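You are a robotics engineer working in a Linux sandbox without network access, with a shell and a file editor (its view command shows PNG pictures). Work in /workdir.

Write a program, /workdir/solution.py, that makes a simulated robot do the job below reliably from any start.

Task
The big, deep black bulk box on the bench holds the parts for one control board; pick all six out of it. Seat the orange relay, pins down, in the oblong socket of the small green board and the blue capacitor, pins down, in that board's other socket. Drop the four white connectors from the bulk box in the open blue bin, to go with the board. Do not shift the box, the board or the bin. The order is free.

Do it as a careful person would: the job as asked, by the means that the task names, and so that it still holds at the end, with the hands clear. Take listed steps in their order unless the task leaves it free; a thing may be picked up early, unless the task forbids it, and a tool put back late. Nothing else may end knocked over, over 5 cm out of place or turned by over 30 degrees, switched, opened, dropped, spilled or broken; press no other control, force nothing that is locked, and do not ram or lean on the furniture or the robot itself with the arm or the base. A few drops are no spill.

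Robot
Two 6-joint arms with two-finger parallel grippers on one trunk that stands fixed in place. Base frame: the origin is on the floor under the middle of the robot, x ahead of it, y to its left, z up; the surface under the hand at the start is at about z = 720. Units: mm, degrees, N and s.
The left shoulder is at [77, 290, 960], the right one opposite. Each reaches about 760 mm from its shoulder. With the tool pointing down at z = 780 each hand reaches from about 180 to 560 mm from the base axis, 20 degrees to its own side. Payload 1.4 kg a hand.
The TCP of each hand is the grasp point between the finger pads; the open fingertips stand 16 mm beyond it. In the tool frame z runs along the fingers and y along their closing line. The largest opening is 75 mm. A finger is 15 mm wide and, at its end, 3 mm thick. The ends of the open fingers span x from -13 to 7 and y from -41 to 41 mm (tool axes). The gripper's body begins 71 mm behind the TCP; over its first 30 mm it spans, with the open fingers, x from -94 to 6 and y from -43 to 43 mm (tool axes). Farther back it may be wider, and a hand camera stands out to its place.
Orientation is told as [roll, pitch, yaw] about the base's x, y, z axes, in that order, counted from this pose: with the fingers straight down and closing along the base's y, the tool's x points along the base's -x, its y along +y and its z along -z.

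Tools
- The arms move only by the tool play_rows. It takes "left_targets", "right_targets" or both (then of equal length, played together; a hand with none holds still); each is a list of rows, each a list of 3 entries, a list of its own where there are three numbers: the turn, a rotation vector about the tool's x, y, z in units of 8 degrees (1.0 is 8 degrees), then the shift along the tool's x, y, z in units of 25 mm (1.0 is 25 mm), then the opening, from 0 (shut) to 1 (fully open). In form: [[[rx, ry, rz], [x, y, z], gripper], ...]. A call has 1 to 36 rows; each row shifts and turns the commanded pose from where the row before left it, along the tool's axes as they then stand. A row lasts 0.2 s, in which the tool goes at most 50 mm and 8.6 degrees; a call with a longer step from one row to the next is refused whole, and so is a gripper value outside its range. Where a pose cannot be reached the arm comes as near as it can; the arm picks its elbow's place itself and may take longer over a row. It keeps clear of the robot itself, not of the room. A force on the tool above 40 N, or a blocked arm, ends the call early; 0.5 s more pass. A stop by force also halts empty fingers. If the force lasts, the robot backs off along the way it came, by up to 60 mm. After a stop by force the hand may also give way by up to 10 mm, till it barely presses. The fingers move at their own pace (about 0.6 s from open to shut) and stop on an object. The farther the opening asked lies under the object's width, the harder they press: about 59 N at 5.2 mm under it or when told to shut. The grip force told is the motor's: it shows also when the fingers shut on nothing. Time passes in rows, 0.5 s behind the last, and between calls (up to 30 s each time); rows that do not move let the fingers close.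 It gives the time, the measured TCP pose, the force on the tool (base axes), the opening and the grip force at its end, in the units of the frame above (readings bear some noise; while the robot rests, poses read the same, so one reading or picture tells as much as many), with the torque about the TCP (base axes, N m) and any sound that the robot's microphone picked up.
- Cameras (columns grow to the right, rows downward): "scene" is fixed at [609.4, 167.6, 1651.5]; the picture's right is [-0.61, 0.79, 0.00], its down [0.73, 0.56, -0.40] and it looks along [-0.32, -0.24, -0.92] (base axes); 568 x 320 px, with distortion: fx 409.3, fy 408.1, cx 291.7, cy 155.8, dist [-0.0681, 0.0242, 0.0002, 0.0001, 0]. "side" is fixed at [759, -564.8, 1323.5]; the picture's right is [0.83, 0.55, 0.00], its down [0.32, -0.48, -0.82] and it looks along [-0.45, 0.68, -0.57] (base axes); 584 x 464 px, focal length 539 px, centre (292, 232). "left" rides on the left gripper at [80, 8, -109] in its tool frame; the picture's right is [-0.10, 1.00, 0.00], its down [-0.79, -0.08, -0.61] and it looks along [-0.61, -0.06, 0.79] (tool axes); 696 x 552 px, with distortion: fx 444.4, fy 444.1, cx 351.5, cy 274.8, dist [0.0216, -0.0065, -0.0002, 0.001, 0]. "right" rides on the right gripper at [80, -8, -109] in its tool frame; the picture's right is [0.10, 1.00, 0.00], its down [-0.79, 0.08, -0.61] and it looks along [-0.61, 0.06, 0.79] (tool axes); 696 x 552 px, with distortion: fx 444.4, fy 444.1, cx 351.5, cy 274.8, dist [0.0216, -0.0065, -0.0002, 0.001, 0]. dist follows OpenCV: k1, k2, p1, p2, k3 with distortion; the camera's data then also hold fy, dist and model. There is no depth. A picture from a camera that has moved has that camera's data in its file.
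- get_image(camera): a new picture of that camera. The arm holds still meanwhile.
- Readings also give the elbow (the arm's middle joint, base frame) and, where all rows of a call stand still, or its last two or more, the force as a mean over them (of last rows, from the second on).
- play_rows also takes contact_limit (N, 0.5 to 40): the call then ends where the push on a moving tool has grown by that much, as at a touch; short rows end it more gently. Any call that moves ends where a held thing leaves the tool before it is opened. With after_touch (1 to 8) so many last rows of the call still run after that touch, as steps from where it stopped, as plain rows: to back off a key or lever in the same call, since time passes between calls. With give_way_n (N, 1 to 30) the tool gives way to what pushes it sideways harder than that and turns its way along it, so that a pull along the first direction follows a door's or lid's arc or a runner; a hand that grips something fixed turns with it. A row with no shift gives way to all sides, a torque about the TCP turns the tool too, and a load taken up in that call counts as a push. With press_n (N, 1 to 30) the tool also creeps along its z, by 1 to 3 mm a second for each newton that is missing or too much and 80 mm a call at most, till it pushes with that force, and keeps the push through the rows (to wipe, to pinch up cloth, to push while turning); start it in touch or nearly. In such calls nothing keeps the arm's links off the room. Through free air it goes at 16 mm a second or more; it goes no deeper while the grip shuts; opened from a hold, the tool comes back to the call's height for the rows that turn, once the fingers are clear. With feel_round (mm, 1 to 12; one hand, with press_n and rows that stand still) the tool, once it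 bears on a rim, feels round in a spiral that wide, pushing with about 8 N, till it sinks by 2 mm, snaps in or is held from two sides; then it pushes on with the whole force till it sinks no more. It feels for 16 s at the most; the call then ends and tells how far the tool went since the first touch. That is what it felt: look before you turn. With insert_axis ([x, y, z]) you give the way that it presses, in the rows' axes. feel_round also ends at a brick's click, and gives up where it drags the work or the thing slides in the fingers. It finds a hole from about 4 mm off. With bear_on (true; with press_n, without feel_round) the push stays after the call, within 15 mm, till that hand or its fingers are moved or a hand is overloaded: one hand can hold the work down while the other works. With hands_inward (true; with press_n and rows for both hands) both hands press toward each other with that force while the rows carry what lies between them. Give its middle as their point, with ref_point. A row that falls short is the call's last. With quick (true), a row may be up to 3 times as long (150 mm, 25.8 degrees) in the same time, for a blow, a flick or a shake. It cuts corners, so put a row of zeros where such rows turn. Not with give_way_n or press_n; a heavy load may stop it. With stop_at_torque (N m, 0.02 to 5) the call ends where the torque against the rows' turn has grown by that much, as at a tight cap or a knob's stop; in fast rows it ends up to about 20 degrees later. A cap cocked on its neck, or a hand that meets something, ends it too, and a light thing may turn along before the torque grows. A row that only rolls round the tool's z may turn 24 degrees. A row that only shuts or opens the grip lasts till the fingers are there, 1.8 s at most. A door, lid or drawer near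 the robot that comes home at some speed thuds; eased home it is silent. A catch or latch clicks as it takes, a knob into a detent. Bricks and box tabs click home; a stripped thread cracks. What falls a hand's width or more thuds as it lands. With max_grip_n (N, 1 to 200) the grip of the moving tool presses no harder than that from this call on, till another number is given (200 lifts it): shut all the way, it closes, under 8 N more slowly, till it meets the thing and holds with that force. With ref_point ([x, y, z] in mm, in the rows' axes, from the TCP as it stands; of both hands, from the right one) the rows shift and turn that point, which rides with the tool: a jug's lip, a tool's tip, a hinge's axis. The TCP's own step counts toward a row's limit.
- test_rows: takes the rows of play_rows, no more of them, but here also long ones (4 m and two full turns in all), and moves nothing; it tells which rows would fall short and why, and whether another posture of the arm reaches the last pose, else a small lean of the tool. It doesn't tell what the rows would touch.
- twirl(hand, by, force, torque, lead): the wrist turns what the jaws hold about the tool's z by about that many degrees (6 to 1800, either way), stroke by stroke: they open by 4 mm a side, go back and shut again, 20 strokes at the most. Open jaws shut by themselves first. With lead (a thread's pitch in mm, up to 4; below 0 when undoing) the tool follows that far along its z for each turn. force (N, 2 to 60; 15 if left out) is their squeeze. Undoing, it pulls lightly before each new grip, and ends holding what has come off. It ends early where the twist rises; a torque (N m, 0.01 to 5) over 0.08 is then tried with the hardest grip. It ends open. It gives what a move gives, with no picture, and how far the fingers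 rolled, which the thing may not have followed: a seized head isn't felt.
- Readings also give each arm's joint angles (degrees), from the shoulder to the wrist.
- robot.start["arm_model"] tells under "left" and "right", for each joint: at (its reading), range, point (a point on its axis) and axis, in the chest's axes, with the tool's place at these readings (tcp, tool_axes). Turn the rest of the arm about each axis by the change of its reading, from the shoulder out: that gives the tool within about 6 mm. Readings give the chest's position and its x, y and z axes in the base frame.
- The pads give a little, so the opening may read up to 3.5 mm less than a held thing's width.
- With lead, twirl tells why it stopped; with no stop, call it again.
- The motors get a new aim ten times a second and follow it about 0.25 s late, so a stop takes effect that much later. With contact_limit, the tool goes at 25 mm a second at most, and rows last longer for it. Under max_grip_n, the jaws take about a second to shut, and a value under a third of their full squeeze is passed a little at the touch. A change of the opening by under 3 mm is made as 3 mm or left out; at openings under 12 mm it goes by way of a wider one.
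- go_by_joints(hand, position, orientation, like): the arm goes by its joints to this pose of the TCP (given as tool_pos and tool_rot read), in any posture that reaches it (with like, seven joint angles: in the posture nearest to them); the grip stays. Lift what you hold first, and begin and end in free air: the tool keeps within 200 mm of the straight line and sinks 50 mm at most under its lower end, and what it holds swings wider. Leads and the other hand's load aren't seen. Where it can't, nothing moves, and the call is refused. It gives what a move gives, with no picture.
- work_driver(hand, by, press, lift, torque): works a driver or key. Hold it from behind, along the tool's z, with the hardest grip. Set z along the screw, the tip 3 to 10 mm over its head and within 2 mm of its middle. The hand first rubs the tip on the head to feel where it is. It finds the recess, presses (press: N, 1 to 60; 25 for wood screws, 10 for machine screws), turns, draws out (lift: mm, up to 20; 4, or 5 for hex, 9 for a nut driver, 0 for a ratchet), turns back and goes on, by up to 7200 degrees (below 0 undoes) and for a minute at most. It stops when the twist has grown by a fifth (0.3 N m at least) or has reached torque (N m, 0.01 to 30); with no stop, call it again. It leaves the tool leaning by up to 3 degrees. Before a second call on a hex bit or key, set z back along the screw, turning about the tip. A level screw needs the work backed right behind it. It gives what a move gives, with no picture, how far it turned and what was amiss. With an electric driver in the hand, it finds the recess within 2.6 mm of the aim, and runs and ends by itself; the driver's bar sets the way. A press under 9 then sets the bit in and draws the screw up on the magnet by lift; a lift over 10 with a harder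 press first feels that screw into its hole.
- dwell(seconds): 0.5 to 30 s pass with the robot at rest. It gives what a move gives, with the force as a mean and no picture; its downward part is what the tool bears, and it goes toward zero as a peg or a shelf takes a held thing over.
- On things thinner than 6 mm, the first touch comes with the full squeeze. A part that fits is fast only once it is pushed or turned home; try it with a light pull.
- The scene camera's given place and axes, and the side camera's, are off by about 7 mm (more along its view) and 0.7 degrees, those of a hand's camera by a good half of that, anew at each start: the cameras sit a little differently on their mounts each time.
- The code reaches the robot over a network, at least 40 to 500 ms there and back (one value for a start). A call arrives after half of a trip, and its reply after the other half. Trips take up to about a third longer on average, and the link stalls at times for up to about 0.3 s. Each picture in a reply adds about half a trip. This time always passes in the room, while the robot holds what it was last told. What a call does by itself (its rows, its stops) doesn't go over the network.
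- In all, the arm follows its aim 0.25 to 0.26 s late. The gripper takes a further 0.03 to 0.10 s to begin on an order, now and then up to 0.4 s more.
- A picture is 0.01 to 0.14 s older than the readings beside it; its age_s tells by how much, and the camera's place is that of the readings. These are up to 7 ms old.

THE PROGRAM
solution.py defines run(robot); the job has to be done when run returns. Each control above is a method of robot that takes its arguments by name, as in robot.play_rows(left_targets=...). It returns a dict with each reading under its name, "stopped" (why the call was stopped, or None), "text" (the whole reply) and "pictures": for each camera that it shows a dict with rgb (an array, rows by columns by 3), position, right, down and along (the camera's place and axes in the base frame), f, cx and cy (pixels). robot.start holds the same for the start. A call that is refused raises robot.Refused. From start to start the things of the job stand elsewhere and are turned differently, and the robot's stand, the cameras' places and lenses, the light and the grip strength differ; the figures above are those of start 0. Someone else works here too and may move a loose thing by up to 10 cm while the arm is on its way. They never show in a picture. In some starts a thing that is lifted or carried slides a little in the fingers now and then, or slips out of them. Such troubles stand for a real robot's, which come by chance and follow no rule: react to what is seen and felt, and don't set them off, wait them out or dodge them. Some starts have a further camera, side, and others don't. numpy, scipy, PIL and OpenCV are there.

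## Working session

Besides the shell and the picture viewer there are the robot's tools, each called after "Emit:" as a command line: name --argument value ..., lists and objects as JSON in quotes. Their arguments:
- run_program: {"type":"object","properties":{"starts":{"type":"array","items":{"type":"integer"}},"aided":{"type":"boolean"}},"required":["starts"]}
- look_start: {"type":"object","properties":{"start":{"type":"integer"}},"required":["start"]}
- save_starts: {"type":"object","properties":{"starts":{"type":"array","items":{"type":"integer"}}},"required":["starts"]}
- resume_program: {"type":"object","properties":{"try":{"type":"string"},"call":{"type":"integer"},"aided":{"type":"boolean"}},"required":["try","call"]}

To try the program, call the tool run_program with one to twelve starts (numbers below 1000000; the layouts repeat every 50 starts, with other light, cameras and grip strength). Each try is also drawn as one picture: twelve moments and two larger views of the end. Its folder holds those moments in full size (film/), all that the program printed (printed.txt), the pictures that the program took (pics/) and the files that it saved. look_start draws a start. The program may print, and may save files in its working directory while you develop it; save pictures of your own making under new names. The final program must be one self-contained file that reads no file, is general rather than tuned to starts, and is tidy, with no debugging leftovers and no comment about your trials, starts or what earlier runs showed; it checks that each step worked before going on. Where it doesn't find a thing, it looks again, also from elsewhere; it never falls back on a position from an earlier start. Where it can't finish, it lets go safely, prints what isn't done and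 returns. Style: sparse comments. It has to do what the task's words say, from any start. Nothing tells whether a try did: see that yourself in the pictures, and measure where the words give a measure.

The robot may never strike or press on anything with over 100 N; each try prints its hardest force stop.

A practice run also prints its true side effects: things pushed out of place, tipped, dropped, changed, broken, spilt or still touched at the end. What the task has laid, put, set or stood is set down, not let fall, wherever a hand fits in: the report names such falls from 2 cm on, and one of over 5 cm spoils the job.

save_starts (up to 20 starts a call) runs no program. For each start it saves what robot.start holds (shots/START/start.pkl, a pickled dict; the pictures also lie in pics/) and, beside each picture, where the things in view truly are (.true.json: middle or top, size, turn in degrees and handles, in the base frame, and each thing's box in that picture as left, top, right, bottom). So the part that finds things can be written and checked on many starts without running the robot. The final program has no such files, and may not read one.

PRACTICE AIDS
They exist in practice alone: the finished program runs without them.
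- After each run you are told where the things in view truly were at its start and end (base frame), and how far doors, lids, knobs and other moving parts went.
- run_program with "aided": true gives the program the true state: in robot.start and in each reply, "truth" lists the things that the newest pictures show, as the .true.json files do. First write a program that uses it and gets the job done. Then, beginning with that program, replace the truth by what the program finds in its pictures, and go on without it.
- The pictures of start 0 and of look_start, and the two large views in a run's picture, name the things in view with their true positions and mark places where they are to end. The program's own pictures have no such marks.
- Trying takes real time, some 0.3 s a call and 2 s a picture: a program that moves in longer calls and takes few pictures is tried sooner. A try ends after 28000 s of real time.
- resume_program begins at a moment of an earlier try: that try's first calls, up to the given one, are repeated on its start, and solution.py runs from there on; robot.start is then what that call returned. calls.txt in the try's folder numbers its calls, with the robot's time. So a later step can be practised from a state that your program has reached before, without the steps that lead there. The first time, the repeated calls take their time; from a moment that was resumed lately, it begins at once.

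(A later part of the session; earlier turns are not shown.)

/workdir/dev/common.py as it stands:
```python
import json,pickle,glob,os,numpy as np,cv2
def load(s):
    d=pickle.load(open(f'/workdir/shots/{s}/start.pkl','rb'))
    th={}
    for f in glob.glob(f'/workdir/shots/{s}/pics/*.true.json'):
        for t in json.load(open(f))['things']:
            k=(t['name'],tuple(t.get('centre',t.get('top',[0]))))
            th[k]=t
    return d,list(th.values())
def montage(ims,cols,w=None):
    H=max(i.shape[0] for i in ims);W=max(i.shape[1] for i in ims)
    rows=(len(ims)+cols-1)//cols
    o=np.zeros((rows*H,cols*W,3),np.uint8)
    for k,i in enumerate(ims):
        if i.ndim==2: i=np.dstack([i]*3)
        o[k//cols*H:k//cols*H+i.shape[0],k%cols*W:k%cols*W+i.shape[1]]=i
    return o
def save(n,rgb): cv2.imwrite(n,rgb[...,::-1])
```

```bash
cd /workdir; ls runs/003_start1 runs/003_start1/pics | head -30; head -95 runs/003_start1/printed.txt | cut -c1-260 | grep -v '^left_\|^chest'
```

```text
runs/003_start1:
calls.txt
film
film.png
log.pkl
pics
printed.txt
solution.py

runs/003_start1/pics:
000_left.json
000_left.png
000_right.json
000_right.png
000_scene.json
000_scene.png
000_side.json
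000_side.png
002_right.json
002_right.png
048_right.json
048_right.png
050_right.json
050_right.png
052_right.json
052_right.png
055_right.json
055_right.png
057_right.json
057_right.png
cmd [ 400. -140.  900.] [0, 0, 0] err [-4.7 -2.6  0.7] [-0.3, 0.1, -0.3] [-7.6, -2.9, -0.8] None 1.4 [] 1.66
time: 1.4
right_tool_pos: [395.3, -142.6, 900.7]
right_tool_rot: [-0.3, 0.1, -0.3]
right_ft_force: [-7.6, -2.9, -0.8]
right_torque: [-0.08, 0.04, -0.05]
right_gripper_width: 74.9
right_gripper_force: 0.0
right_joint angles: [22.6, 32.7, 0.0, 80.4, 67.1, 90.3, 22.9]
right_elbow: [210.1, -236.9, 1182.0]
right joints allow a turn about the tool's z of: [90.0, -140.0]
dict_keys(['stopped', 'text', 'time', 'left_tool_pos', 'left_tool_rot', 'left_ft_force', 'left_torque', 'left_gripper_width', 'left_gripper_force', 'left_joint angles', 'left_elbow', 'right_tool_pos', 'right_tool_rot', 'right_ft_force', 'right_torque', 'right_
taken dict_keys(['stopped', 'text', 'taken', 'truth', 'pictures'])
cmd [ 400. -140.  900.] [0, 0, 0] err [-4.6 -2.8  0.8] [-0.4, 0.1, -0.3] [-6.0, -1.1, -0.7] None 2.4 [] 0.95
cmd [ 400. -140.  900.] [0, 0, 0] err [-4.5 -2.8  0.8] [-0.3, 0.1, -0.3] [-4.8, -2.0, -0.8] None 3.8 [] 1.24
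cmd [ 401. -140.  900.] [0, 0, 0] err [-2.8 -1.4  1.1] [-0.2, -0.2, -0.2] [-4.0, -1.4, 0.1] None 4.6 [] 0.81
cmd [ 402. -140.  900.] [0, 0, 0] err [-1.5 -0.6  1.7] [-0.1, -0.4, -0.2] [-8.1, -3.0, -1.0] None 5.4 [] 0.85
cmd [ 403. -140.  900.] [0, 0, 0] err [-0.8 -0.4  1.6] [-0.1, -0.5, -0.2] [-5.6, -1.4, -1.2] None 6.2 [] 1.59
cmd [ 404. -140.  900.] [0, 0, 0] err [-1.2 -0.2  2.6] [-0.1, -0.5, -0.2] [-5.8, -1.0, 0.4] None 7.0 [] 0.83
cmd [ 405. -140.  900.] [0, 0, 0] err [-0.8  0.3  2.3] [-0.1, -0.6, -0.2] [-4.8, -1.9, -0.7] None 7.8 [] 0.83
cmd [ 406. -140.  900.] [0, 0, 0] err [-0.8  0.1  2.3] [-0.1, -0.6, -0.1] [-5.2, -1.0, -1.5] None 8.6 [] 0.87
cmd [ 405. -140.  900.] [0, 0, 0] err [0.2 0.2 2.3] [-0.1, -0.6, -0.1] [-3.5, -1.6, 0.4] None 9.4 [] 0.92
cmd [ 404. -140.  900.] [0, 0, 0] err [1.  0.5 2.3] [-0.1, -0.6, -0.1] [-2.4, -0.6, -0.3] None 10.2 [] 0.87
cmd [ 403. -140.  900.] [0, 0, 0] err [1.9 0.5 2.1] [-0.1, -0.6, -0.1] [0.7, -0.3, 1.4] None 11.1 [] 0.88
cmd [ 402. -140.  900.] [0, 0, 0] err [1.4 0.  1.4] [-0.2, -0.3, -0.1] [1.2, 1.0, 0.5] None 11.9 [] 1.42
cmd [ 401. -140.  900.] [0, 0, 0] err [ 0.9 -0.3  0. ] [-0.3, -0.1, 0.0] [2.1, 0.5, 0.9] None 12.7 [] 0.69
cmd [ 400. -140.  900.] [0, 0, 0] err [-0.1 -1.2 -2. ] [-0.5, 0.4, 0.0] [2.8, 1.4, 0.0] None 13.5 [] 0.68
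cmd [ 400. -139.  900.] [0, 0, 0] err [-0.3 -1.8 -2. ] [-0.5, 0.4, 0.0] [2.1, 1.0, -0.6] None 14.3 [] 0.67
cmd [ 400. -138.  900.] [0, 0, 0] err [-0.8 -2.3 -2.3] [-0.5, 0.4, 0.1] [2.2, 0.5, 1.1] None 15.1 [] 0.69
cmd [ 400. -137.  900.] [0, 0, 0] err [-0.9 -3.  -2.3] [-0.5, 0.4, 0.1] [2.7, 0.4, -0.4] None 15.9 [] 0.79
cmd [ 400. -136.  900.] [0, 0, 0] err [-0.8 -3.9 -2.3] [-0.5, 0.4, 0.2] [0.8, -0.8, -0.2] None 16.7 [] 0.82
cmd [ 400. -135.  900.] [0, 0, 0] err [-1.3 -3.8 -2.1] [-0.4, 0.4, 0.2] [-0.1, -1.2, -0.7] None 17.5 [] 1.58
cmd [ 400. -134.  900.] [0, 0, 0] err [-1.5 -3.4 -1.7] [-0.4, 0.3, 0.2] [-3.4, -1.4, -0.8] None 18.4 [] 0.83
cmd [ 400. -135.  900.] [0, 0, 0] err [-1.4 -2.5 -1.7] [-0.4, 0.3, 0.2] [-1.2, -0.6, -0.5] None 19.2 [] 0.8
cmd [ 400. -136.  900.] [0, 0, 0] err [-0.8 -2.3 -1.4] [-0.4, 0.3, 0.1] [-2.8, -0.2, -0.4] None 20.0 [] 0.87
cmd [ 400. -137.  900.] [0, 0, 0] err [-0.7 -1.5 -1.3] [-0.4, 0.3, 0.1] [-1.8, 0.1, -0.7] None 20.8 [] 0.83
cmd [ 400. -138.  900.] [0, 0, 0] err [-0.6 -0.7 -1.3] [-0.4, 0.2, 0.0] [-0.3, 0.1, -0.4] None 21.6 [] 0.85
cmd [ 400. -139.  900.] [0, 0, 0] err [-0.5  0.2 -1.3] [-0.4, 0.2, 0.0] [0.4, 0.6, -0.7] None 22.4 [] 0.86
cmd [ 400. -140.  900.] [0, 0, 0] err [-0.4  0.4 -1.3] [-0.4, 0.2, -0.1] [4.0, 2.2, 0.0] None 23.2 [] 1.58
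cmd [ 400. -140.  899.] [0, 0, 0] err [-0.2  0.5 -0.4] [-0.4, 0.2, -0.1] [2.0, 0.6, -0.6] None 24.0 [] 0.92
cmd [ 400. -140.  898.] [0, 0, 0] err [-0.6  0.4 -0.9] [-0.4, 0.2, -0.1] [2.2, 1.8, -0.6] None 24.8 [] 0.95
cmd [ 400. -140.  897.] [0, 0, 0] err [-0.8 -0.3 -1.3] [-0.4, 0.3, -0.1] [2.9, 2.1, 0.5] None 25.6 [] 0.92
cmd [ 400. -140.  896.] [0, 0, 0] err [ 0.   0.2 -0.8] [-0.3, 0.1, -0.1] [3.0, 1.0, 1.7] None 26.4 [] 0.92
cmd [ 400. -140.  895.] [0, 0, 0] err [0.  0.1 0.3] [-0.3, 0.1, -0.1] [1.2, 1.5, 0.9] None 27.3 [] 0.71
cmd [ 400. -140.  894.] [0, 0, 0] err [0.5 0.  0.5] [-0.3, 0.0, -0.1] [2.4, 2.3, 2.3] None 28.1 [] 0.65
cmd [ 400. -140.  895.] [0, 0, 0] err [ 0.4 -0.1 -0.4] [-0.3, 0.0, -0.1] [3.5, 1.8, 0.8] None 28.9 [] 1.39
cmd [ 400. -140.  896.] [0, 0, 0] err [ 0.4 -0.1 -1.4] [-0.3, 0.0, -0.1] [3.6, 2.0, 0.5] None 29.7 [] 0.78
cmd [ 400. -140.  897.] [0, 0, 0] err [ 0.3 -0.1 -2.4] [-0.3, 0.0, -0.1] [-0.2, 0.3, -0.4] None 30.5 [] 0.63
cmd [ 400. -140.  898.] [0, 0, 0] err [ 0.1 -0.3 -3.2] [-0.3, 0.1, -0.1] [-0.2, -0.4, -0.5] None 31.3 [] 0.69
cmd [ 400. -140.  899.] [0, 0, 0] err [-0.5 -0.5 -4. ] [-0.4, 0.2, -0.1] [-1.0, -0.4, -2.1] None 32.1 [] 0.72
cmd [ 400. -140.  900.] [0, 0, 0] err [-0.8 -0.6 -4.5] [-0.4, 0.3, -0.1] [-1.3, -0.1, -1.1] None 32.9 [] 0.78
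cmd [ 361.3 -169.5  845. ] [3.3, -16.1, -4.6] err [-1.5  0.1 -1.7] [3.5, -15.5, -4.3] [5.5, 2.2, -0.5] None 34.1 [] 1.29
cmd [ 379.4 -128.8  894.6] [2.6, -0.9, 0.4] err [ 0.1 -2.7  2.3] [2.3, -1.4, -0.1] [-7.5, -3.3, -0.7] None 35.5 [] 1.03
cmd [ 346.6 -168.4  845. ] [8.6, -23.9, 2.3] err [ 1.8  1.4 -1.6] [8.6, -23.4, 2.0] [4.5, 1.6, -0.2] None 37.1 [] 1.54
cmd [ 378.9 -115.7  845. ] [-4.8, -11.1, -44.7] err [-0.6 -0.7  2.5] [-4.3, -11.1, -44.6] [-7.0, -3.6, 0.5] None 39.4 [] 1.93
cmd [ 345.  -122.4  886.4] [2.8, -12.3, -35.0] err [ 2.7 -0.8 -0.7] [2.6, -12.5, -35.6] [4.5, 2.7, 1.1] None 40.6 [] 0.91
cmd [ 359.6 -105.4  871.8] [4.5, -12.2, -43.6] err [-2.5 -3.4  1.1] [4.3, -12.1, -43.5] [-4.7, -3.2, -0.2] None 41.8 [] 0.75
cmd [ 410.5 -129.5  860.9] [-0.3, 4.4, -70.7] err [-0.8 -1.4  2.7] [0.0, 4.1, -70.3] [-6.5, -1.7, -0.2] None 43.5 [] 1.59
cmd [374.8 -72.6 876.5] [2.3, -13.8, -76.1] err [-1.6 -0.9 -1.6] [2.2, -13.4, -75.8] [-0.1, -1.5, -3.2] None 45.2 [] 1.59
cmd [ 444.6 -124.7  847.1] [-10.0, 2.5, -72.1] err [-1.1 -1.3  3.4] [-9.3, 2.0, -72.4] [-10.1, -2.4, 0.3] None 46.8 [] 1.56
cmd [344.7 -71.4 860.9] [-3.9, -20.0, -30.5] err [-1.2  0.7 -2.7] [-4.3, -19.2, -30.8] [5.6, 3.2, -0.2] None 49.0 [] 2.2
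cmd [ 338.9 -104.   854.5] [-2.3, -18.4, -34.1] err [-0.6  0.1 -1.6] [-3.2, -18.4, -34.2] [5.2, 5.6, -0.4] None 50.2 [] 1.18
cmd [ 396.8 -148.1  847.5] [-7.2, 6.1, -31.3] err [-0.2 -1.1  2.8] [-6.9, 5.6, -31.4] [-5.2, -1.5, 0.3] None 51.8 [] 1.14
cmd [ 405.8 -168.8  865.9] [-1.4, 6.5, 20.0] err [-0.4 -0.3 -3.5] [-1.4, 7.1, 19.6] [2.3, 0.3, -0.4] None 54.2 [] 2.12
cmd [ 375.6 -202.2  856.1] [10.8, -9.8, 22.6] err [ 2.   1.3 -0.7] [10.5, -9.1, 22.3] [5.1, 1.5, -0.1] None 55.6 [] 1.4
cmd [ 364.6 -168.8  893.6] [-2.0, -0.8, 22.1] err [-0.1  0.1  1.2] [-1.9, -1.0, 22.5] [-2.9, -2.2, -1.1] None 57.0 [] 1.37
cmd [ 448.7 -174.5  884.2] [10.3, 6.9, 55.1] err [-3.4 -0.3  3.2] [9.5, 6.7, 55.0] [-0.8, 1.8, -0.2] None 58.9 [] 2.1
cmd [ 367.4 -141.6  886.5] [-8.4, 7.1, 63.9] err [ 0.   0.7 -3.4] [-7.7, 7.3, 64.4] [5.7, 4.2, -0.3] None 60.5 [] 1.51
cmd [ 430.2 -181.3  868.7] [7.2, 5.5, 57.7] err [-1.5  0.3  2.6] [6.6, 5.6, 57.7] [-8.1, -3.1, -1.8] None 61.8 [] 1.42
cmd [ 365.1 -171.7  845. ] [-11.0, -0.8, 101.1] err [-0.2  0.3 -2.4] [-10.4, -0.9, 100.4] [4.2, 2.0, -0.1] None 64.0 [] 2.22
cmd [ 404.1 -176.1  845. ] [6.2, -8.1, 104.3] err [-0.9  1.   2.9] [5.8, -7.8, 104.2] [1.4, 1.4, 0.2] None 65.5 [] 1.48
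cmd [ 400.2 -211.7  861.3] [-3.7, -10.8, 104.7] err [ 1.   1.3 -0.9] [-3.5, -10.4, 104.7] [4.8, 0.0, -0.7] None 66.8 [] 1.17
cmd [ 460.  -180.3  845. ] [9.3, -17.5, 126.2] err [ 0.2 -0.4  3.6] [9.2, -17.0, 125.7] [-10.7, -2.8, -0.3] None 68.5 [] 1.9
cmd [ 444.6 -157.   858. ] [7.4, -6.5, 127.9] err [ 0.3  0.4 -3.4] [7.6, -6.9, 127.9] [8.7, 3.1, -0.3] None 69.7 [] 0.94
cmd [ 446.8 -177.7  866.6] [11.0, -12.8, 130.5] err [-0.4  0.3  3.6] [10.8, -12.3, 130.7] [-6.2, -1.9, -0.6] None 70.9 [] 1.22
cmd [ 406.9 -168.7  890.3] [-2.2, 5.0, 65.4] err [-0.9  0.5 -4.1] [-1.5, 5.5, 65.8] [0.1, -1.1, 0.1] None 73.6 [] 2.88
cmd [ 359.1 -200.4  864.1] [-11.8, -13.0, 65.8] err [ 1.3  3.1 -0.3] [-11.8, -12.6, 65.6] [5.4, 1.8, 0.4] None 75.0 [] 1.3
cmd [ 404.7 -212.8  845. ] [10.7, -20.8, 73.6] err [-1.7  0.5  1.7] [10.3, -20.5, 73.5] [-9.0, 0.1, -0.4] None 76.6 [] 1.59
cmd [ 401.9 -169.5  859.7] [-0.3, 7.2, 32.8] err [-0.2 -0.1  2.6] [0.1, 6.6, 33.1] [-4.9, -3.2, -0.2] None 79.0 [] 1.74
cmd [ 355.9 -186.   890.8] [9.2, -8.1, 28.4] err [ 0.   2.4 -1. ] [8.8, -7.7, 28.5] [6.3, 1.9, 0.4] None 80.3 [] 1.16
cmd [ 413.1 -187.2  892. ] [9.1, 1.8, 31.7] err [-2.2  3.   4.8] [9.3, 1.6, 31.4] [-8.0, -1.6, -1.4] None 81.5 [] 0.87
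cmd [ 413.1 -187.2  892. ] [9.1, 1.8, 31.7] err [-0.1  2.5  3.8] [9.1, 1.5, 31.8] [0.8, 1.0, 0.1] None 82.7 [] 0.74
cmd [ 413.1 -187.2  892. ] [9.1, 1.8, 31.7] err [-0.3  2.   3.9] [9.2, 1.6, 31.7] [-1.3, 0.8, 0.3] None 83.9 [] 0.98
cmd [ 413.1 -187.2  892. ] [9.1, 1.8, 31.7] err [0.2 2.  3.4] [9.1, 1.4, 31.7] [2.2, 0.9, 1.0] None 85.0 [] 1.36
cmd [ 413.1 -187.2  892. ] [9.1, 1.8, 31.7] err [-0.7  1.9  3.8] [9.2, 1.7, 31.7] [-2.6, -0.5, -0.8] None 86.2 [] 1.05
```

```bash
cd /workdir/dev; python3 -c "
from common import *
L=pickle.load(open('../runs/003_start1/log.pkl','rb'))
P=[l[3]['pictures']['right']['rgb'] for l in L if l[0]=='pic']
print(len(P))
save('/tmp/a.png',montage([P[i] for i in [1,8,22,33,34,35]],3))
"
```

```text
36
```

View /tmp/a.png

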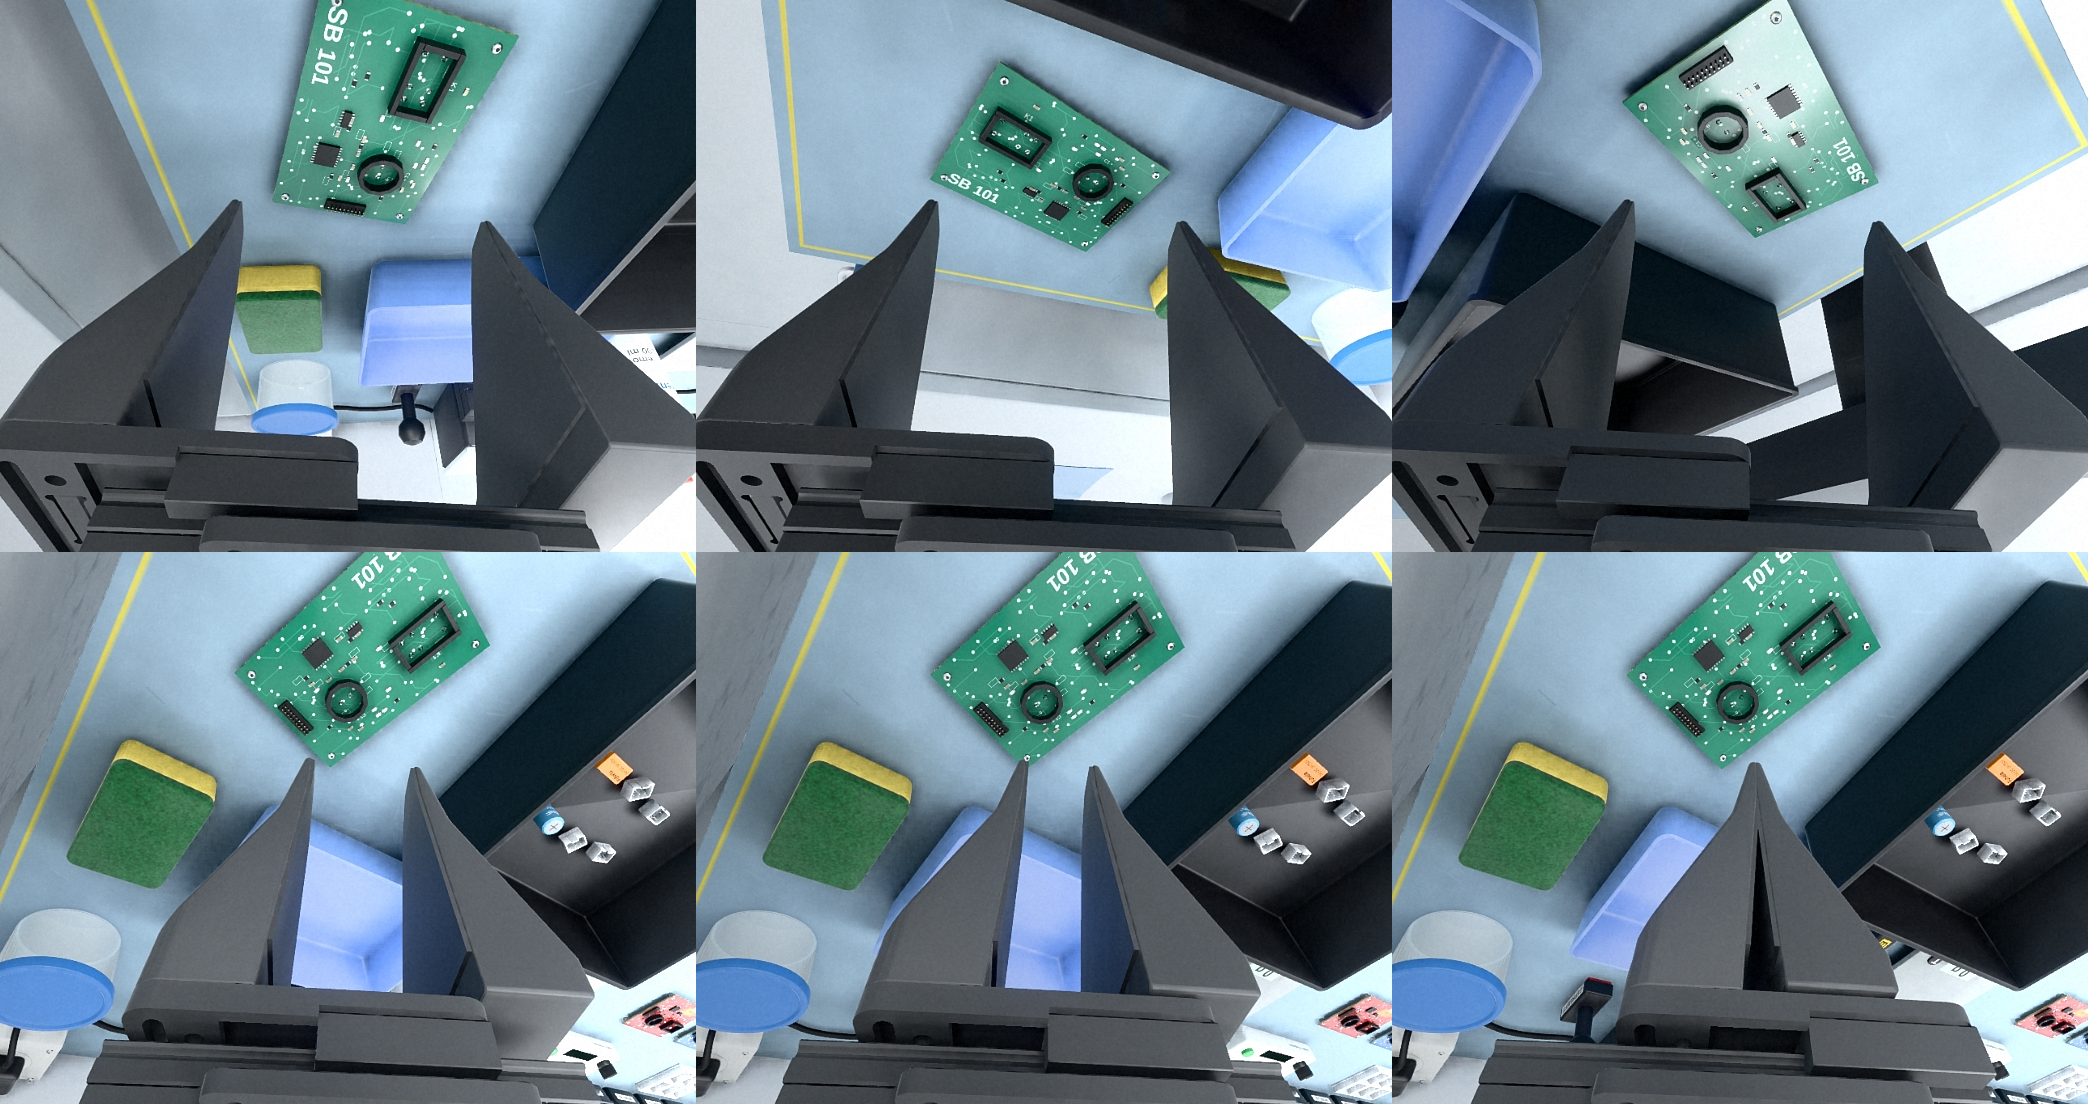

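```bash
cd /workdir/dev; cat > gt.py <<'E'
from common import *
from scipy.spatial.transform import Rotation as Rot
from scipy.optimize import least_squares
def KD(p): return np.array([[p['f'],0,p['cx']],[0,p.get('fy',p['f']),p['cy']],[0,0,1]]),np.array(p.get('dist',np.zeros(5)),float)
def T(R,p):
    M=np.eye(4);M[:3,:3]=R;M[:3,3]=p;return M
def camT(p): return T(Rot.from_matrix(np.c_[p['right'],p['down'],p['along']]).as_matrix(),p['position'])
def proj(p,Tco,X):
    K,D=KD(p); return cv2.projectPoints(np.asarray(X,float).reshape(-1,3),cv2.Rodrigues(Tco[:3,:3])[0],Tco[:3,3],K,D)[0].reshape(-1,2)
def rectify(p,Tco,s=8,W=75,H=55,z=0):
    xs=np.arange(-W*s,W*s+1)/s; ys=-np.arange(-H*s,H*s+1)/s
    X,Y=np.meshgrid(xs,ys)
    P=np.stack([X,Y,np.full_like(X,z)],-1).reshape(-1,3)@Tco[:3,:3].T+Tco[:3,3]
    K,D=KD(p);x=P[:,0]/P[:,2];y=P[:,1]/P[:,2];r=x*x+y*y;k=1+D[0]*r+D[1]*r*r
    u=K[0,0]*(x*k+2*D[2]*x*y+D[3]*(r+2*x*x))+K[0,2];v=K[1,1]*(y*k+D[2]*(r+2*y*y)+2*D[3]*x*y)+K[1,2]
    return cv2.remap(p['rgb'],u.reshape(X.shape).astype('f4'),v.reshape(X.shape).astype('f4'),cv2.INTER_CUBIC)
def quadpose(p,T0):
    im=p['rgb'].astype(int)
    m=((im[...,1]-im[...,2]>3)&(im[...,1]-im[...,0]>15)).astype('u1')
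    m=cv2.morphologyEx(m,cv2.MORPH_OPEN,np.ones((3,3)))
    cs=cv2.findContours(m,cv2.RETR_EXTERNAL,cv2.CHAIN_APPROX_NONE)[0]
    c=max(cs,key=cv2.contourArea);h=cv2.convexHull(c)
    q=cv2.approxPolyN(h,4).reshape(-1,2).astype(float)
    X=np.array([[65,45,0],[-65,45,0],[-65,-45,0],[65,-45,0.]])
    u=proj(p,T0,X); u+=q.mean(0)-u.mean(0)
    q=q[[np.argmin(np.linalg.norm(q-a,axis=1)) for a in u]]
    ok,rv,t=cv2.solvePnP(X,q,*KD(p),cv2.Rodrigues(T0[:3,:3])[0],T0[:3,3].copy().reshape(3,1),True)
    return T(cv2.Rodrigues(rv)[0],t.ravel())
if __name__=='__main__':
    L=pickle.load(open('../runs/003_start1/log.pkl','rb'))
    P=[l[3]['pictures']['right'] for l in L if l[0]=='pic']
    B=T(Rot.from_euler('z',-15,degrees=True).as_matrix(),[406,-146,728])
    for i,p in enumerate(P):
        T0=np.linalg.inv(camT(p))@B
        T1=quadpose(p,T0)
        E=camT(p)@T1
        print(i,np.round(E[:3,3]-B[:3,3],1),np.round(Rot.from_matrix(E[:3,:3]@B[:3,:3].T).as_rotvec(degrees=True),1))
        if i==27: save('/tmp/a.png',rectify(p,T1,10))
E
python3 gt.py
```

```text
0 [-5.4 -6.4 18.7] [-14.8  25.9   5.7]
1 [-7.9 -6.2 -3.9] [-2.   2.2 -0.3]
2 [-15.8  -2.6  25.4] [-17.9  21.7   4.8]
3 [-28.3 -11.2  19. ] [-13.3  15.9   5.3]
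4 [-4.5 -2.1 -0.3] [-2.3  1.9  0.1]
5 [-6.6 -4.  -2.8] [-2.3  1.4  0.4]
6 [-5.4 -3.2 -0.9] [-1.9  1.3  0.2]
7 [-3.1 -0.9  0.4] [-1.7  2.3 -0. ]
8 [ 0.1 -4.4  1.7] [-2.9  1.5  0. ]
9 [-3.7 -0.1  3.1] [-1.4  3.1  0.3]
10 [-3.8 -4.5  1.7] [-2.4  1.2  0.2]
11 [-4.2 -5.5 -1.1] [-2.1  1.1  0.2]
12 [-8.2 -2.3  2.1] [-2.3  2.4  0.2]
13 [-10.2  -7.    3.1] [-1.3  1.7  0.4]
14 [-10.6  -7.2  -2.3] [-0.6  2.4  0.4]
15 [-10.4  -9.9  -0.3] [-1.7  1.6  0.3]
16 [ -9.  -12.2   4.7] [0.4 2.9 0.6]
17 [ -4.2 -15.5   3.2] [-2.   1.7  0.2]
18 [ -9.2 -12.1   4.1] [-1.2  2.5  0.5]
19 [ -2.2 -15.7  -2.8] [-1.8  1.3  0.2]
20 [ -2.8 -15.3   0.9] [-2.2  0.9 -0.2]
21 [ -4.5 -14.3  -4.1] [-0.8  1.8 -0.2]
22 [ -1.1 -14.1   3.4] [-6.8  3.9  4.2]
23 [  0.3 -15.    2.2] [-2.3  2.1  0.5]
24 [ 5.9  8.2 15.5] [-40.5  44.1   9.4]
25 [ -7.5 -13.9   2.8] [-1.7  0.8  0.2]
26 [ -7.6 -14.9  -5.9] [-1.4  2.4  0. ]
27 [ -7.9 -11.1  -3.5] [-0.   1.8  0.1]
28 [-9.7 -9.6  3.7] [-1.6  2.5  0.5]
29 [-12.5 -10.7  -2.5] [-1.2  2.8 -0. ]
30 [-11.5 -10.8   2.1] [-1.6  2.2  0.1]
31 [-10.9 -10.4   3. ] [-1.4  2.7  0.2]
32 [-11.1 -10.4   2.6] [-1.7  2.9  0.3]
33 [-10.9 -10.2   1.7] [-0.2  1.7  0.2]
34 [-11.1 -10.    2. ] [-0.4  2.7  0.3]
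35 [-11.   -9.9   2.5] [-1.1  2.6  0.1]
```

View /tmp/a.png

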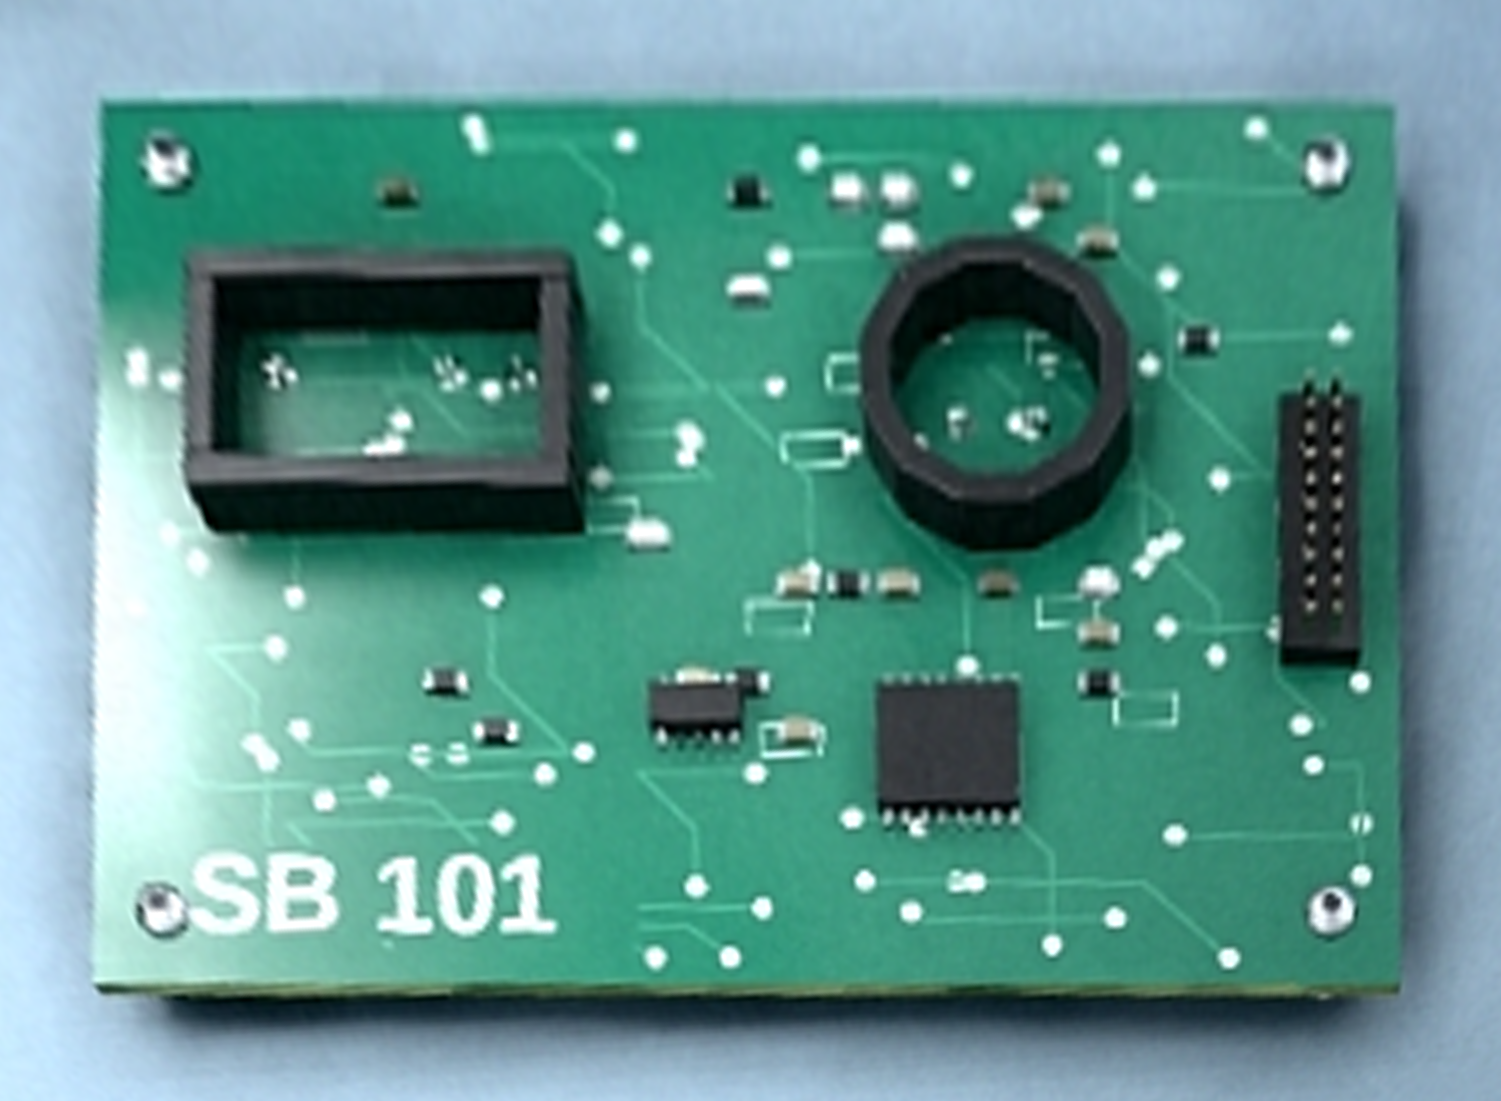

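```bash
cd /workdir/dev; cat > ba.py <<'E'
from gt import *
from scipy.spatial import cKDTree
from scipy import ndimage as ni
L=pickle.load(open('../runs/003_start1/log.pkl','rb'))
P=[];Q=[];M=[]
for l in L:
    if l[0]=='move': last=l
    else: P.append(l[3]['pictures']['right']);Q.append(last[3]['right_joint angles']);M.append(last)
B=T(Rot.from_euler('z',-15,degrees=True).as_matrix(),[406,-146,728])
def dots(p,Tco):
    s=8;r=rectify(p,Tco,s)[...,0].astype('f4')
    d=cv2.GaussianBlur(r,(0,0),0.7*s)-cv2.GaussianBlur(r,(0,0),1.3*s)
    pk=(d==ni.maximum_filter(d,25))&(d>18)
    out=[]
    for y,x in zip(*np.nonzero(pk)):
        if not(90<x<1110 and 90<y<790): continue
        H=np.array([[d[y,x+3]+d[y,x-3]-2*d[y,x],(d[y+3,x+3]+d[y-3,x-3]-d[y+3,x-3]-d[y-3,x+3])/4],[0,d[y+3,x]+d[y-3,x]-2*d[y,x]]]);H[1,0]=H[0,1]
        e=np.linalg.eigvalsh(-H)
        if e[0]<0.7*e[1]: continue
        o=-3*np.linalg.solve(H,[(d[y,x+3]-d[y,x-3])/2,(d[y+3,x]-d[y-3,x])/2])
        out.append([(x+o[0])/s-75,55-(y+o[1])/s,0])
    return np.array(out)
T27=quadpose(P[27],np.linalg.inv(camT(P[27]))@B)
X=dots(P[27],T27);X=X[~((abs(abs(X[:,0])-58)<4)&(abs(abs(X[:,1])-38)<4))];print(len(X))
Bt=T(Rot.from_rotvec([-2,2,0.2],degrees=True).as_matrix()@B[:3,:3],B[:3,3]+[-7,-7,0])
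Ts=[];obs=[]
for i,p in enumerate(P):
    T1=np.linalg.inv(camT(p))@Bt
    D=dots(p,T1); df=(D[:,None]-X[None]).reshape(-1,3); df=df[np.linalg.norm(df,axis=1)<25]
    n=cKDTree(df).query_ball_point(df,1.2,return_length=True); T1=T1@T(np.eye(3),df[n.argmax()])
    for th in [1.5,1.5,1,.7]:
        D=dots(p,T1);d,j=cKDTree(D).query(X);k=np.nonzero(d<th)[0];u=proj(p,T1,D[j[k]])
        ok,rv,t=cv2.solvePnP(X[k],u,*KD(p),cv2.Rodrigues(T1[:3,:3])[0],T1[:3,3].copy().reshape(3,1),True)
        T1=T(cv2.Rodrigues(rv)[0],t.ravel())
    Ts.append(T1);obs.append((k,u))
def V(v): return T(Rot.from_rotvec(v[:3],degrees=True).as_matrix(),v[3:6])
n=len(P)
def res(v):
    Xn=X+np.c_[v[6*n:].reshape(-1,2),np.zeros(len(X))]
    return np.concatenate([(proj(P[i],Ts[i]@V(v[6*i:6*i+6]),Xn[k])-u).ravel() for i,(k,u) in enumerate(obs)]+[v[6*n:]*0.05])
s=least_squares(res,np.zeros(6*n+2*len(X)),loss='cauchy',f_scale=0.15,max_nfev=30,diff_step=None)
print(np.median(abs(s.fun)),[len(o[0]) for o in obs])
Ts=[Ts[i]@V(s.x[6*i:6*i+6]) for i in range(n)]
pickle.dump((P,Q,M,Ts,X+np.c_[s.x[6*n:].reshape(-1,2),np.zeros(len(X))]),open('ba.pkl','wb'))
for z in (0,6):
    save(f'/tmp/z{z}.png',np.median([rectify(P[i],Ts[i],10,z=z) for i in range(31)],axis=0).astype('u1'))
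E
python3 ba.py
cat > em.py <<'E'
from gt import *
P,Q,M,Ts,X=pickle.load(open('ba.pkl','rb'))
am=load(1)[0]['arm_model']['right']
def V(v): return T(Rot.from_rotvec(v[:3],degrees=True).as_matrix(),v[3:6])
J=[0,1,3,4,5,6]
def fk(q,full=False):
    A=T(np.eye(3),[0,0,960]);ax=[]
    for j in J:
        R=Rot.from_rotvec(np.array(am['axis'][j])*(q[j]-am['at'][j]),degrees=True).as_matrix();p=np.array(am['point'][j])
        ax.append((A[:3,:3]@am['axis'][j],A[:3,:3]@p+A[:3,3]))
        A=A@T(R,p-R@p)
    A=A@T(np.array(am['tool_axes']).T,am['tcp'])
    return (A,ax) if full else A
print('fk err',np.abs([fk(q)[:3,3]-m[3]['right_tool_pos'] for q,m in zip(Q,M)]).max(0))
C=np.linalg.inv(fk(Q[0]))@camT(P[0]);print(np.round(C,4))
B=T(Rot.from_euler('z',-15,degrees=True).as_matrix(),[406,-146,728])
def res(v,mode):
    o=[]
    for i in range(31):
        q=np.array(Q[i]);F,ax=fk(q,True);q2=q.copy();q2[J]+=v[:6]
        if mode>=1:
            com=(F@[-44,0,-110,1])[:3]
            q2[J]+=v[16:22]*np.array([np.cross(com-p,[0,0,-1])@a for a,p in ax])/100
        if mode>=2 and i:
            q2[J]+=v[22:28]*np.sign(q-np.array(Q[i-1]))[J]
        Tc=Ts[i].copy();Tc[:3,3]*=1+v[15]/100
        E=fk(q2)@np.linalg.inv(F)@camT(P[i])@V(v[6:12])@Tc
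        Bn=B@V([0,0,v[14],v[12],v[13],0])
        o.append(np.r_[E[:3,3]-Bn[:3,3],Rot.from_matrix(E[:3,:3]@Bn[:3,:3].T).as_rotvec(degrees=True)*3])
    return np.r_[np.ravel(o),v[:6]/5,v[6:9]/.8,v[9:12]/8,v[12:15]*2,v[15],v[16:]*.3]
for mode in range(3):
    s=least_squares(res,np.zeros(28),args=(mode,))
    print(np.round(s.x,2));print(np.round(s.fun[:186].reshape(-1,6).std(0),2))
E
python3 em.py
```

```text
66
0.03485462635718761 [55, 52, 53, 48, 48, 49, 51, 54, 51, 52, 43, 46, 56, 56, 55, 53, 56, 54, 56, 52, 49, 56, 39, 24, 27, 57, 54, 66, 57, 53, 56, 55, 57, 56, 57, 57]
fk err [0.44762971 0.4617383  0.4012458 ]
[[ 9.720000e-02 -7.873000e-01 -6.088000e-01  7.946030e+01]
 [ 9.952000e-01  7.730000e-02  5.900000e-02 -8.057400e+00]
 [ 7.000000e-04 -6.117000e-01  7.910000e-01 -1.087536e+02]
 [ 0.000000e+00  0.000000e+00  0.000000e+00  1.000000e+00]]
[ 0.37 -1.4   2.22 -3.33 -0.95  0.03 -0.07 -0.06  0.02 -2.63  3.95  4.41
  2.27  1.73  0.54  0.15  0.    0.    0.    0.    0.    0.    0.    0.
  0.    0.    0.    0.  ]
[0.89 0.88 1.27 0.4  0.59 0.36]
[ 0.32 -5.47  3.74 -2.3  -0.99 -0.03 -0.22 -0.05 -0.01 -2.65 -0.21  9.37
  0.63  0.4   0.58  0.11 -0.    0.82 -0.62  1.73  3.09  0.    0.    0.
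  0.    0.    0.    0.  ]
[0.58 0.71 0.39 0.55 0.66 0.4 ]
[ 0.32 -5.4   3.6  -2.45 -0.98 -0.09 -0.2  -0.05  0.   -2.65  0.08  9.34
  0.68  0.43  0.63 -0.14 -0.    0.82 -0.53  1.44  2.8   0.   -0.08 -0.08
 -0.11 -0.11 -0.08 -0.05]
[0.57 0.56 0.32 0.52 0.63 0.29]
```

```bash
cd /workdir/dev; python3 -c "
from common import *
a=cv2.imread('/tmp/z0.png');b=cv2.imread('/tmp/z6.png')
cv2.imwrite('/tmp/a.png',np.vstack([a[50:1050],b[250:750]]))
ims=[]
for s in range(0,24):
    im=load(s)[0]['pictures']['right']['rgb']
    ims.append(np.hstack([im[185:275,195:265],im[195:285,450:520]]))
save('/tmp/b.png',cv2.resize(montage(ims,4),None,fx=2.5,fy=2.5,interpolation=cv2.INTER_CUBIC))
"
```

```text
(no output)
```

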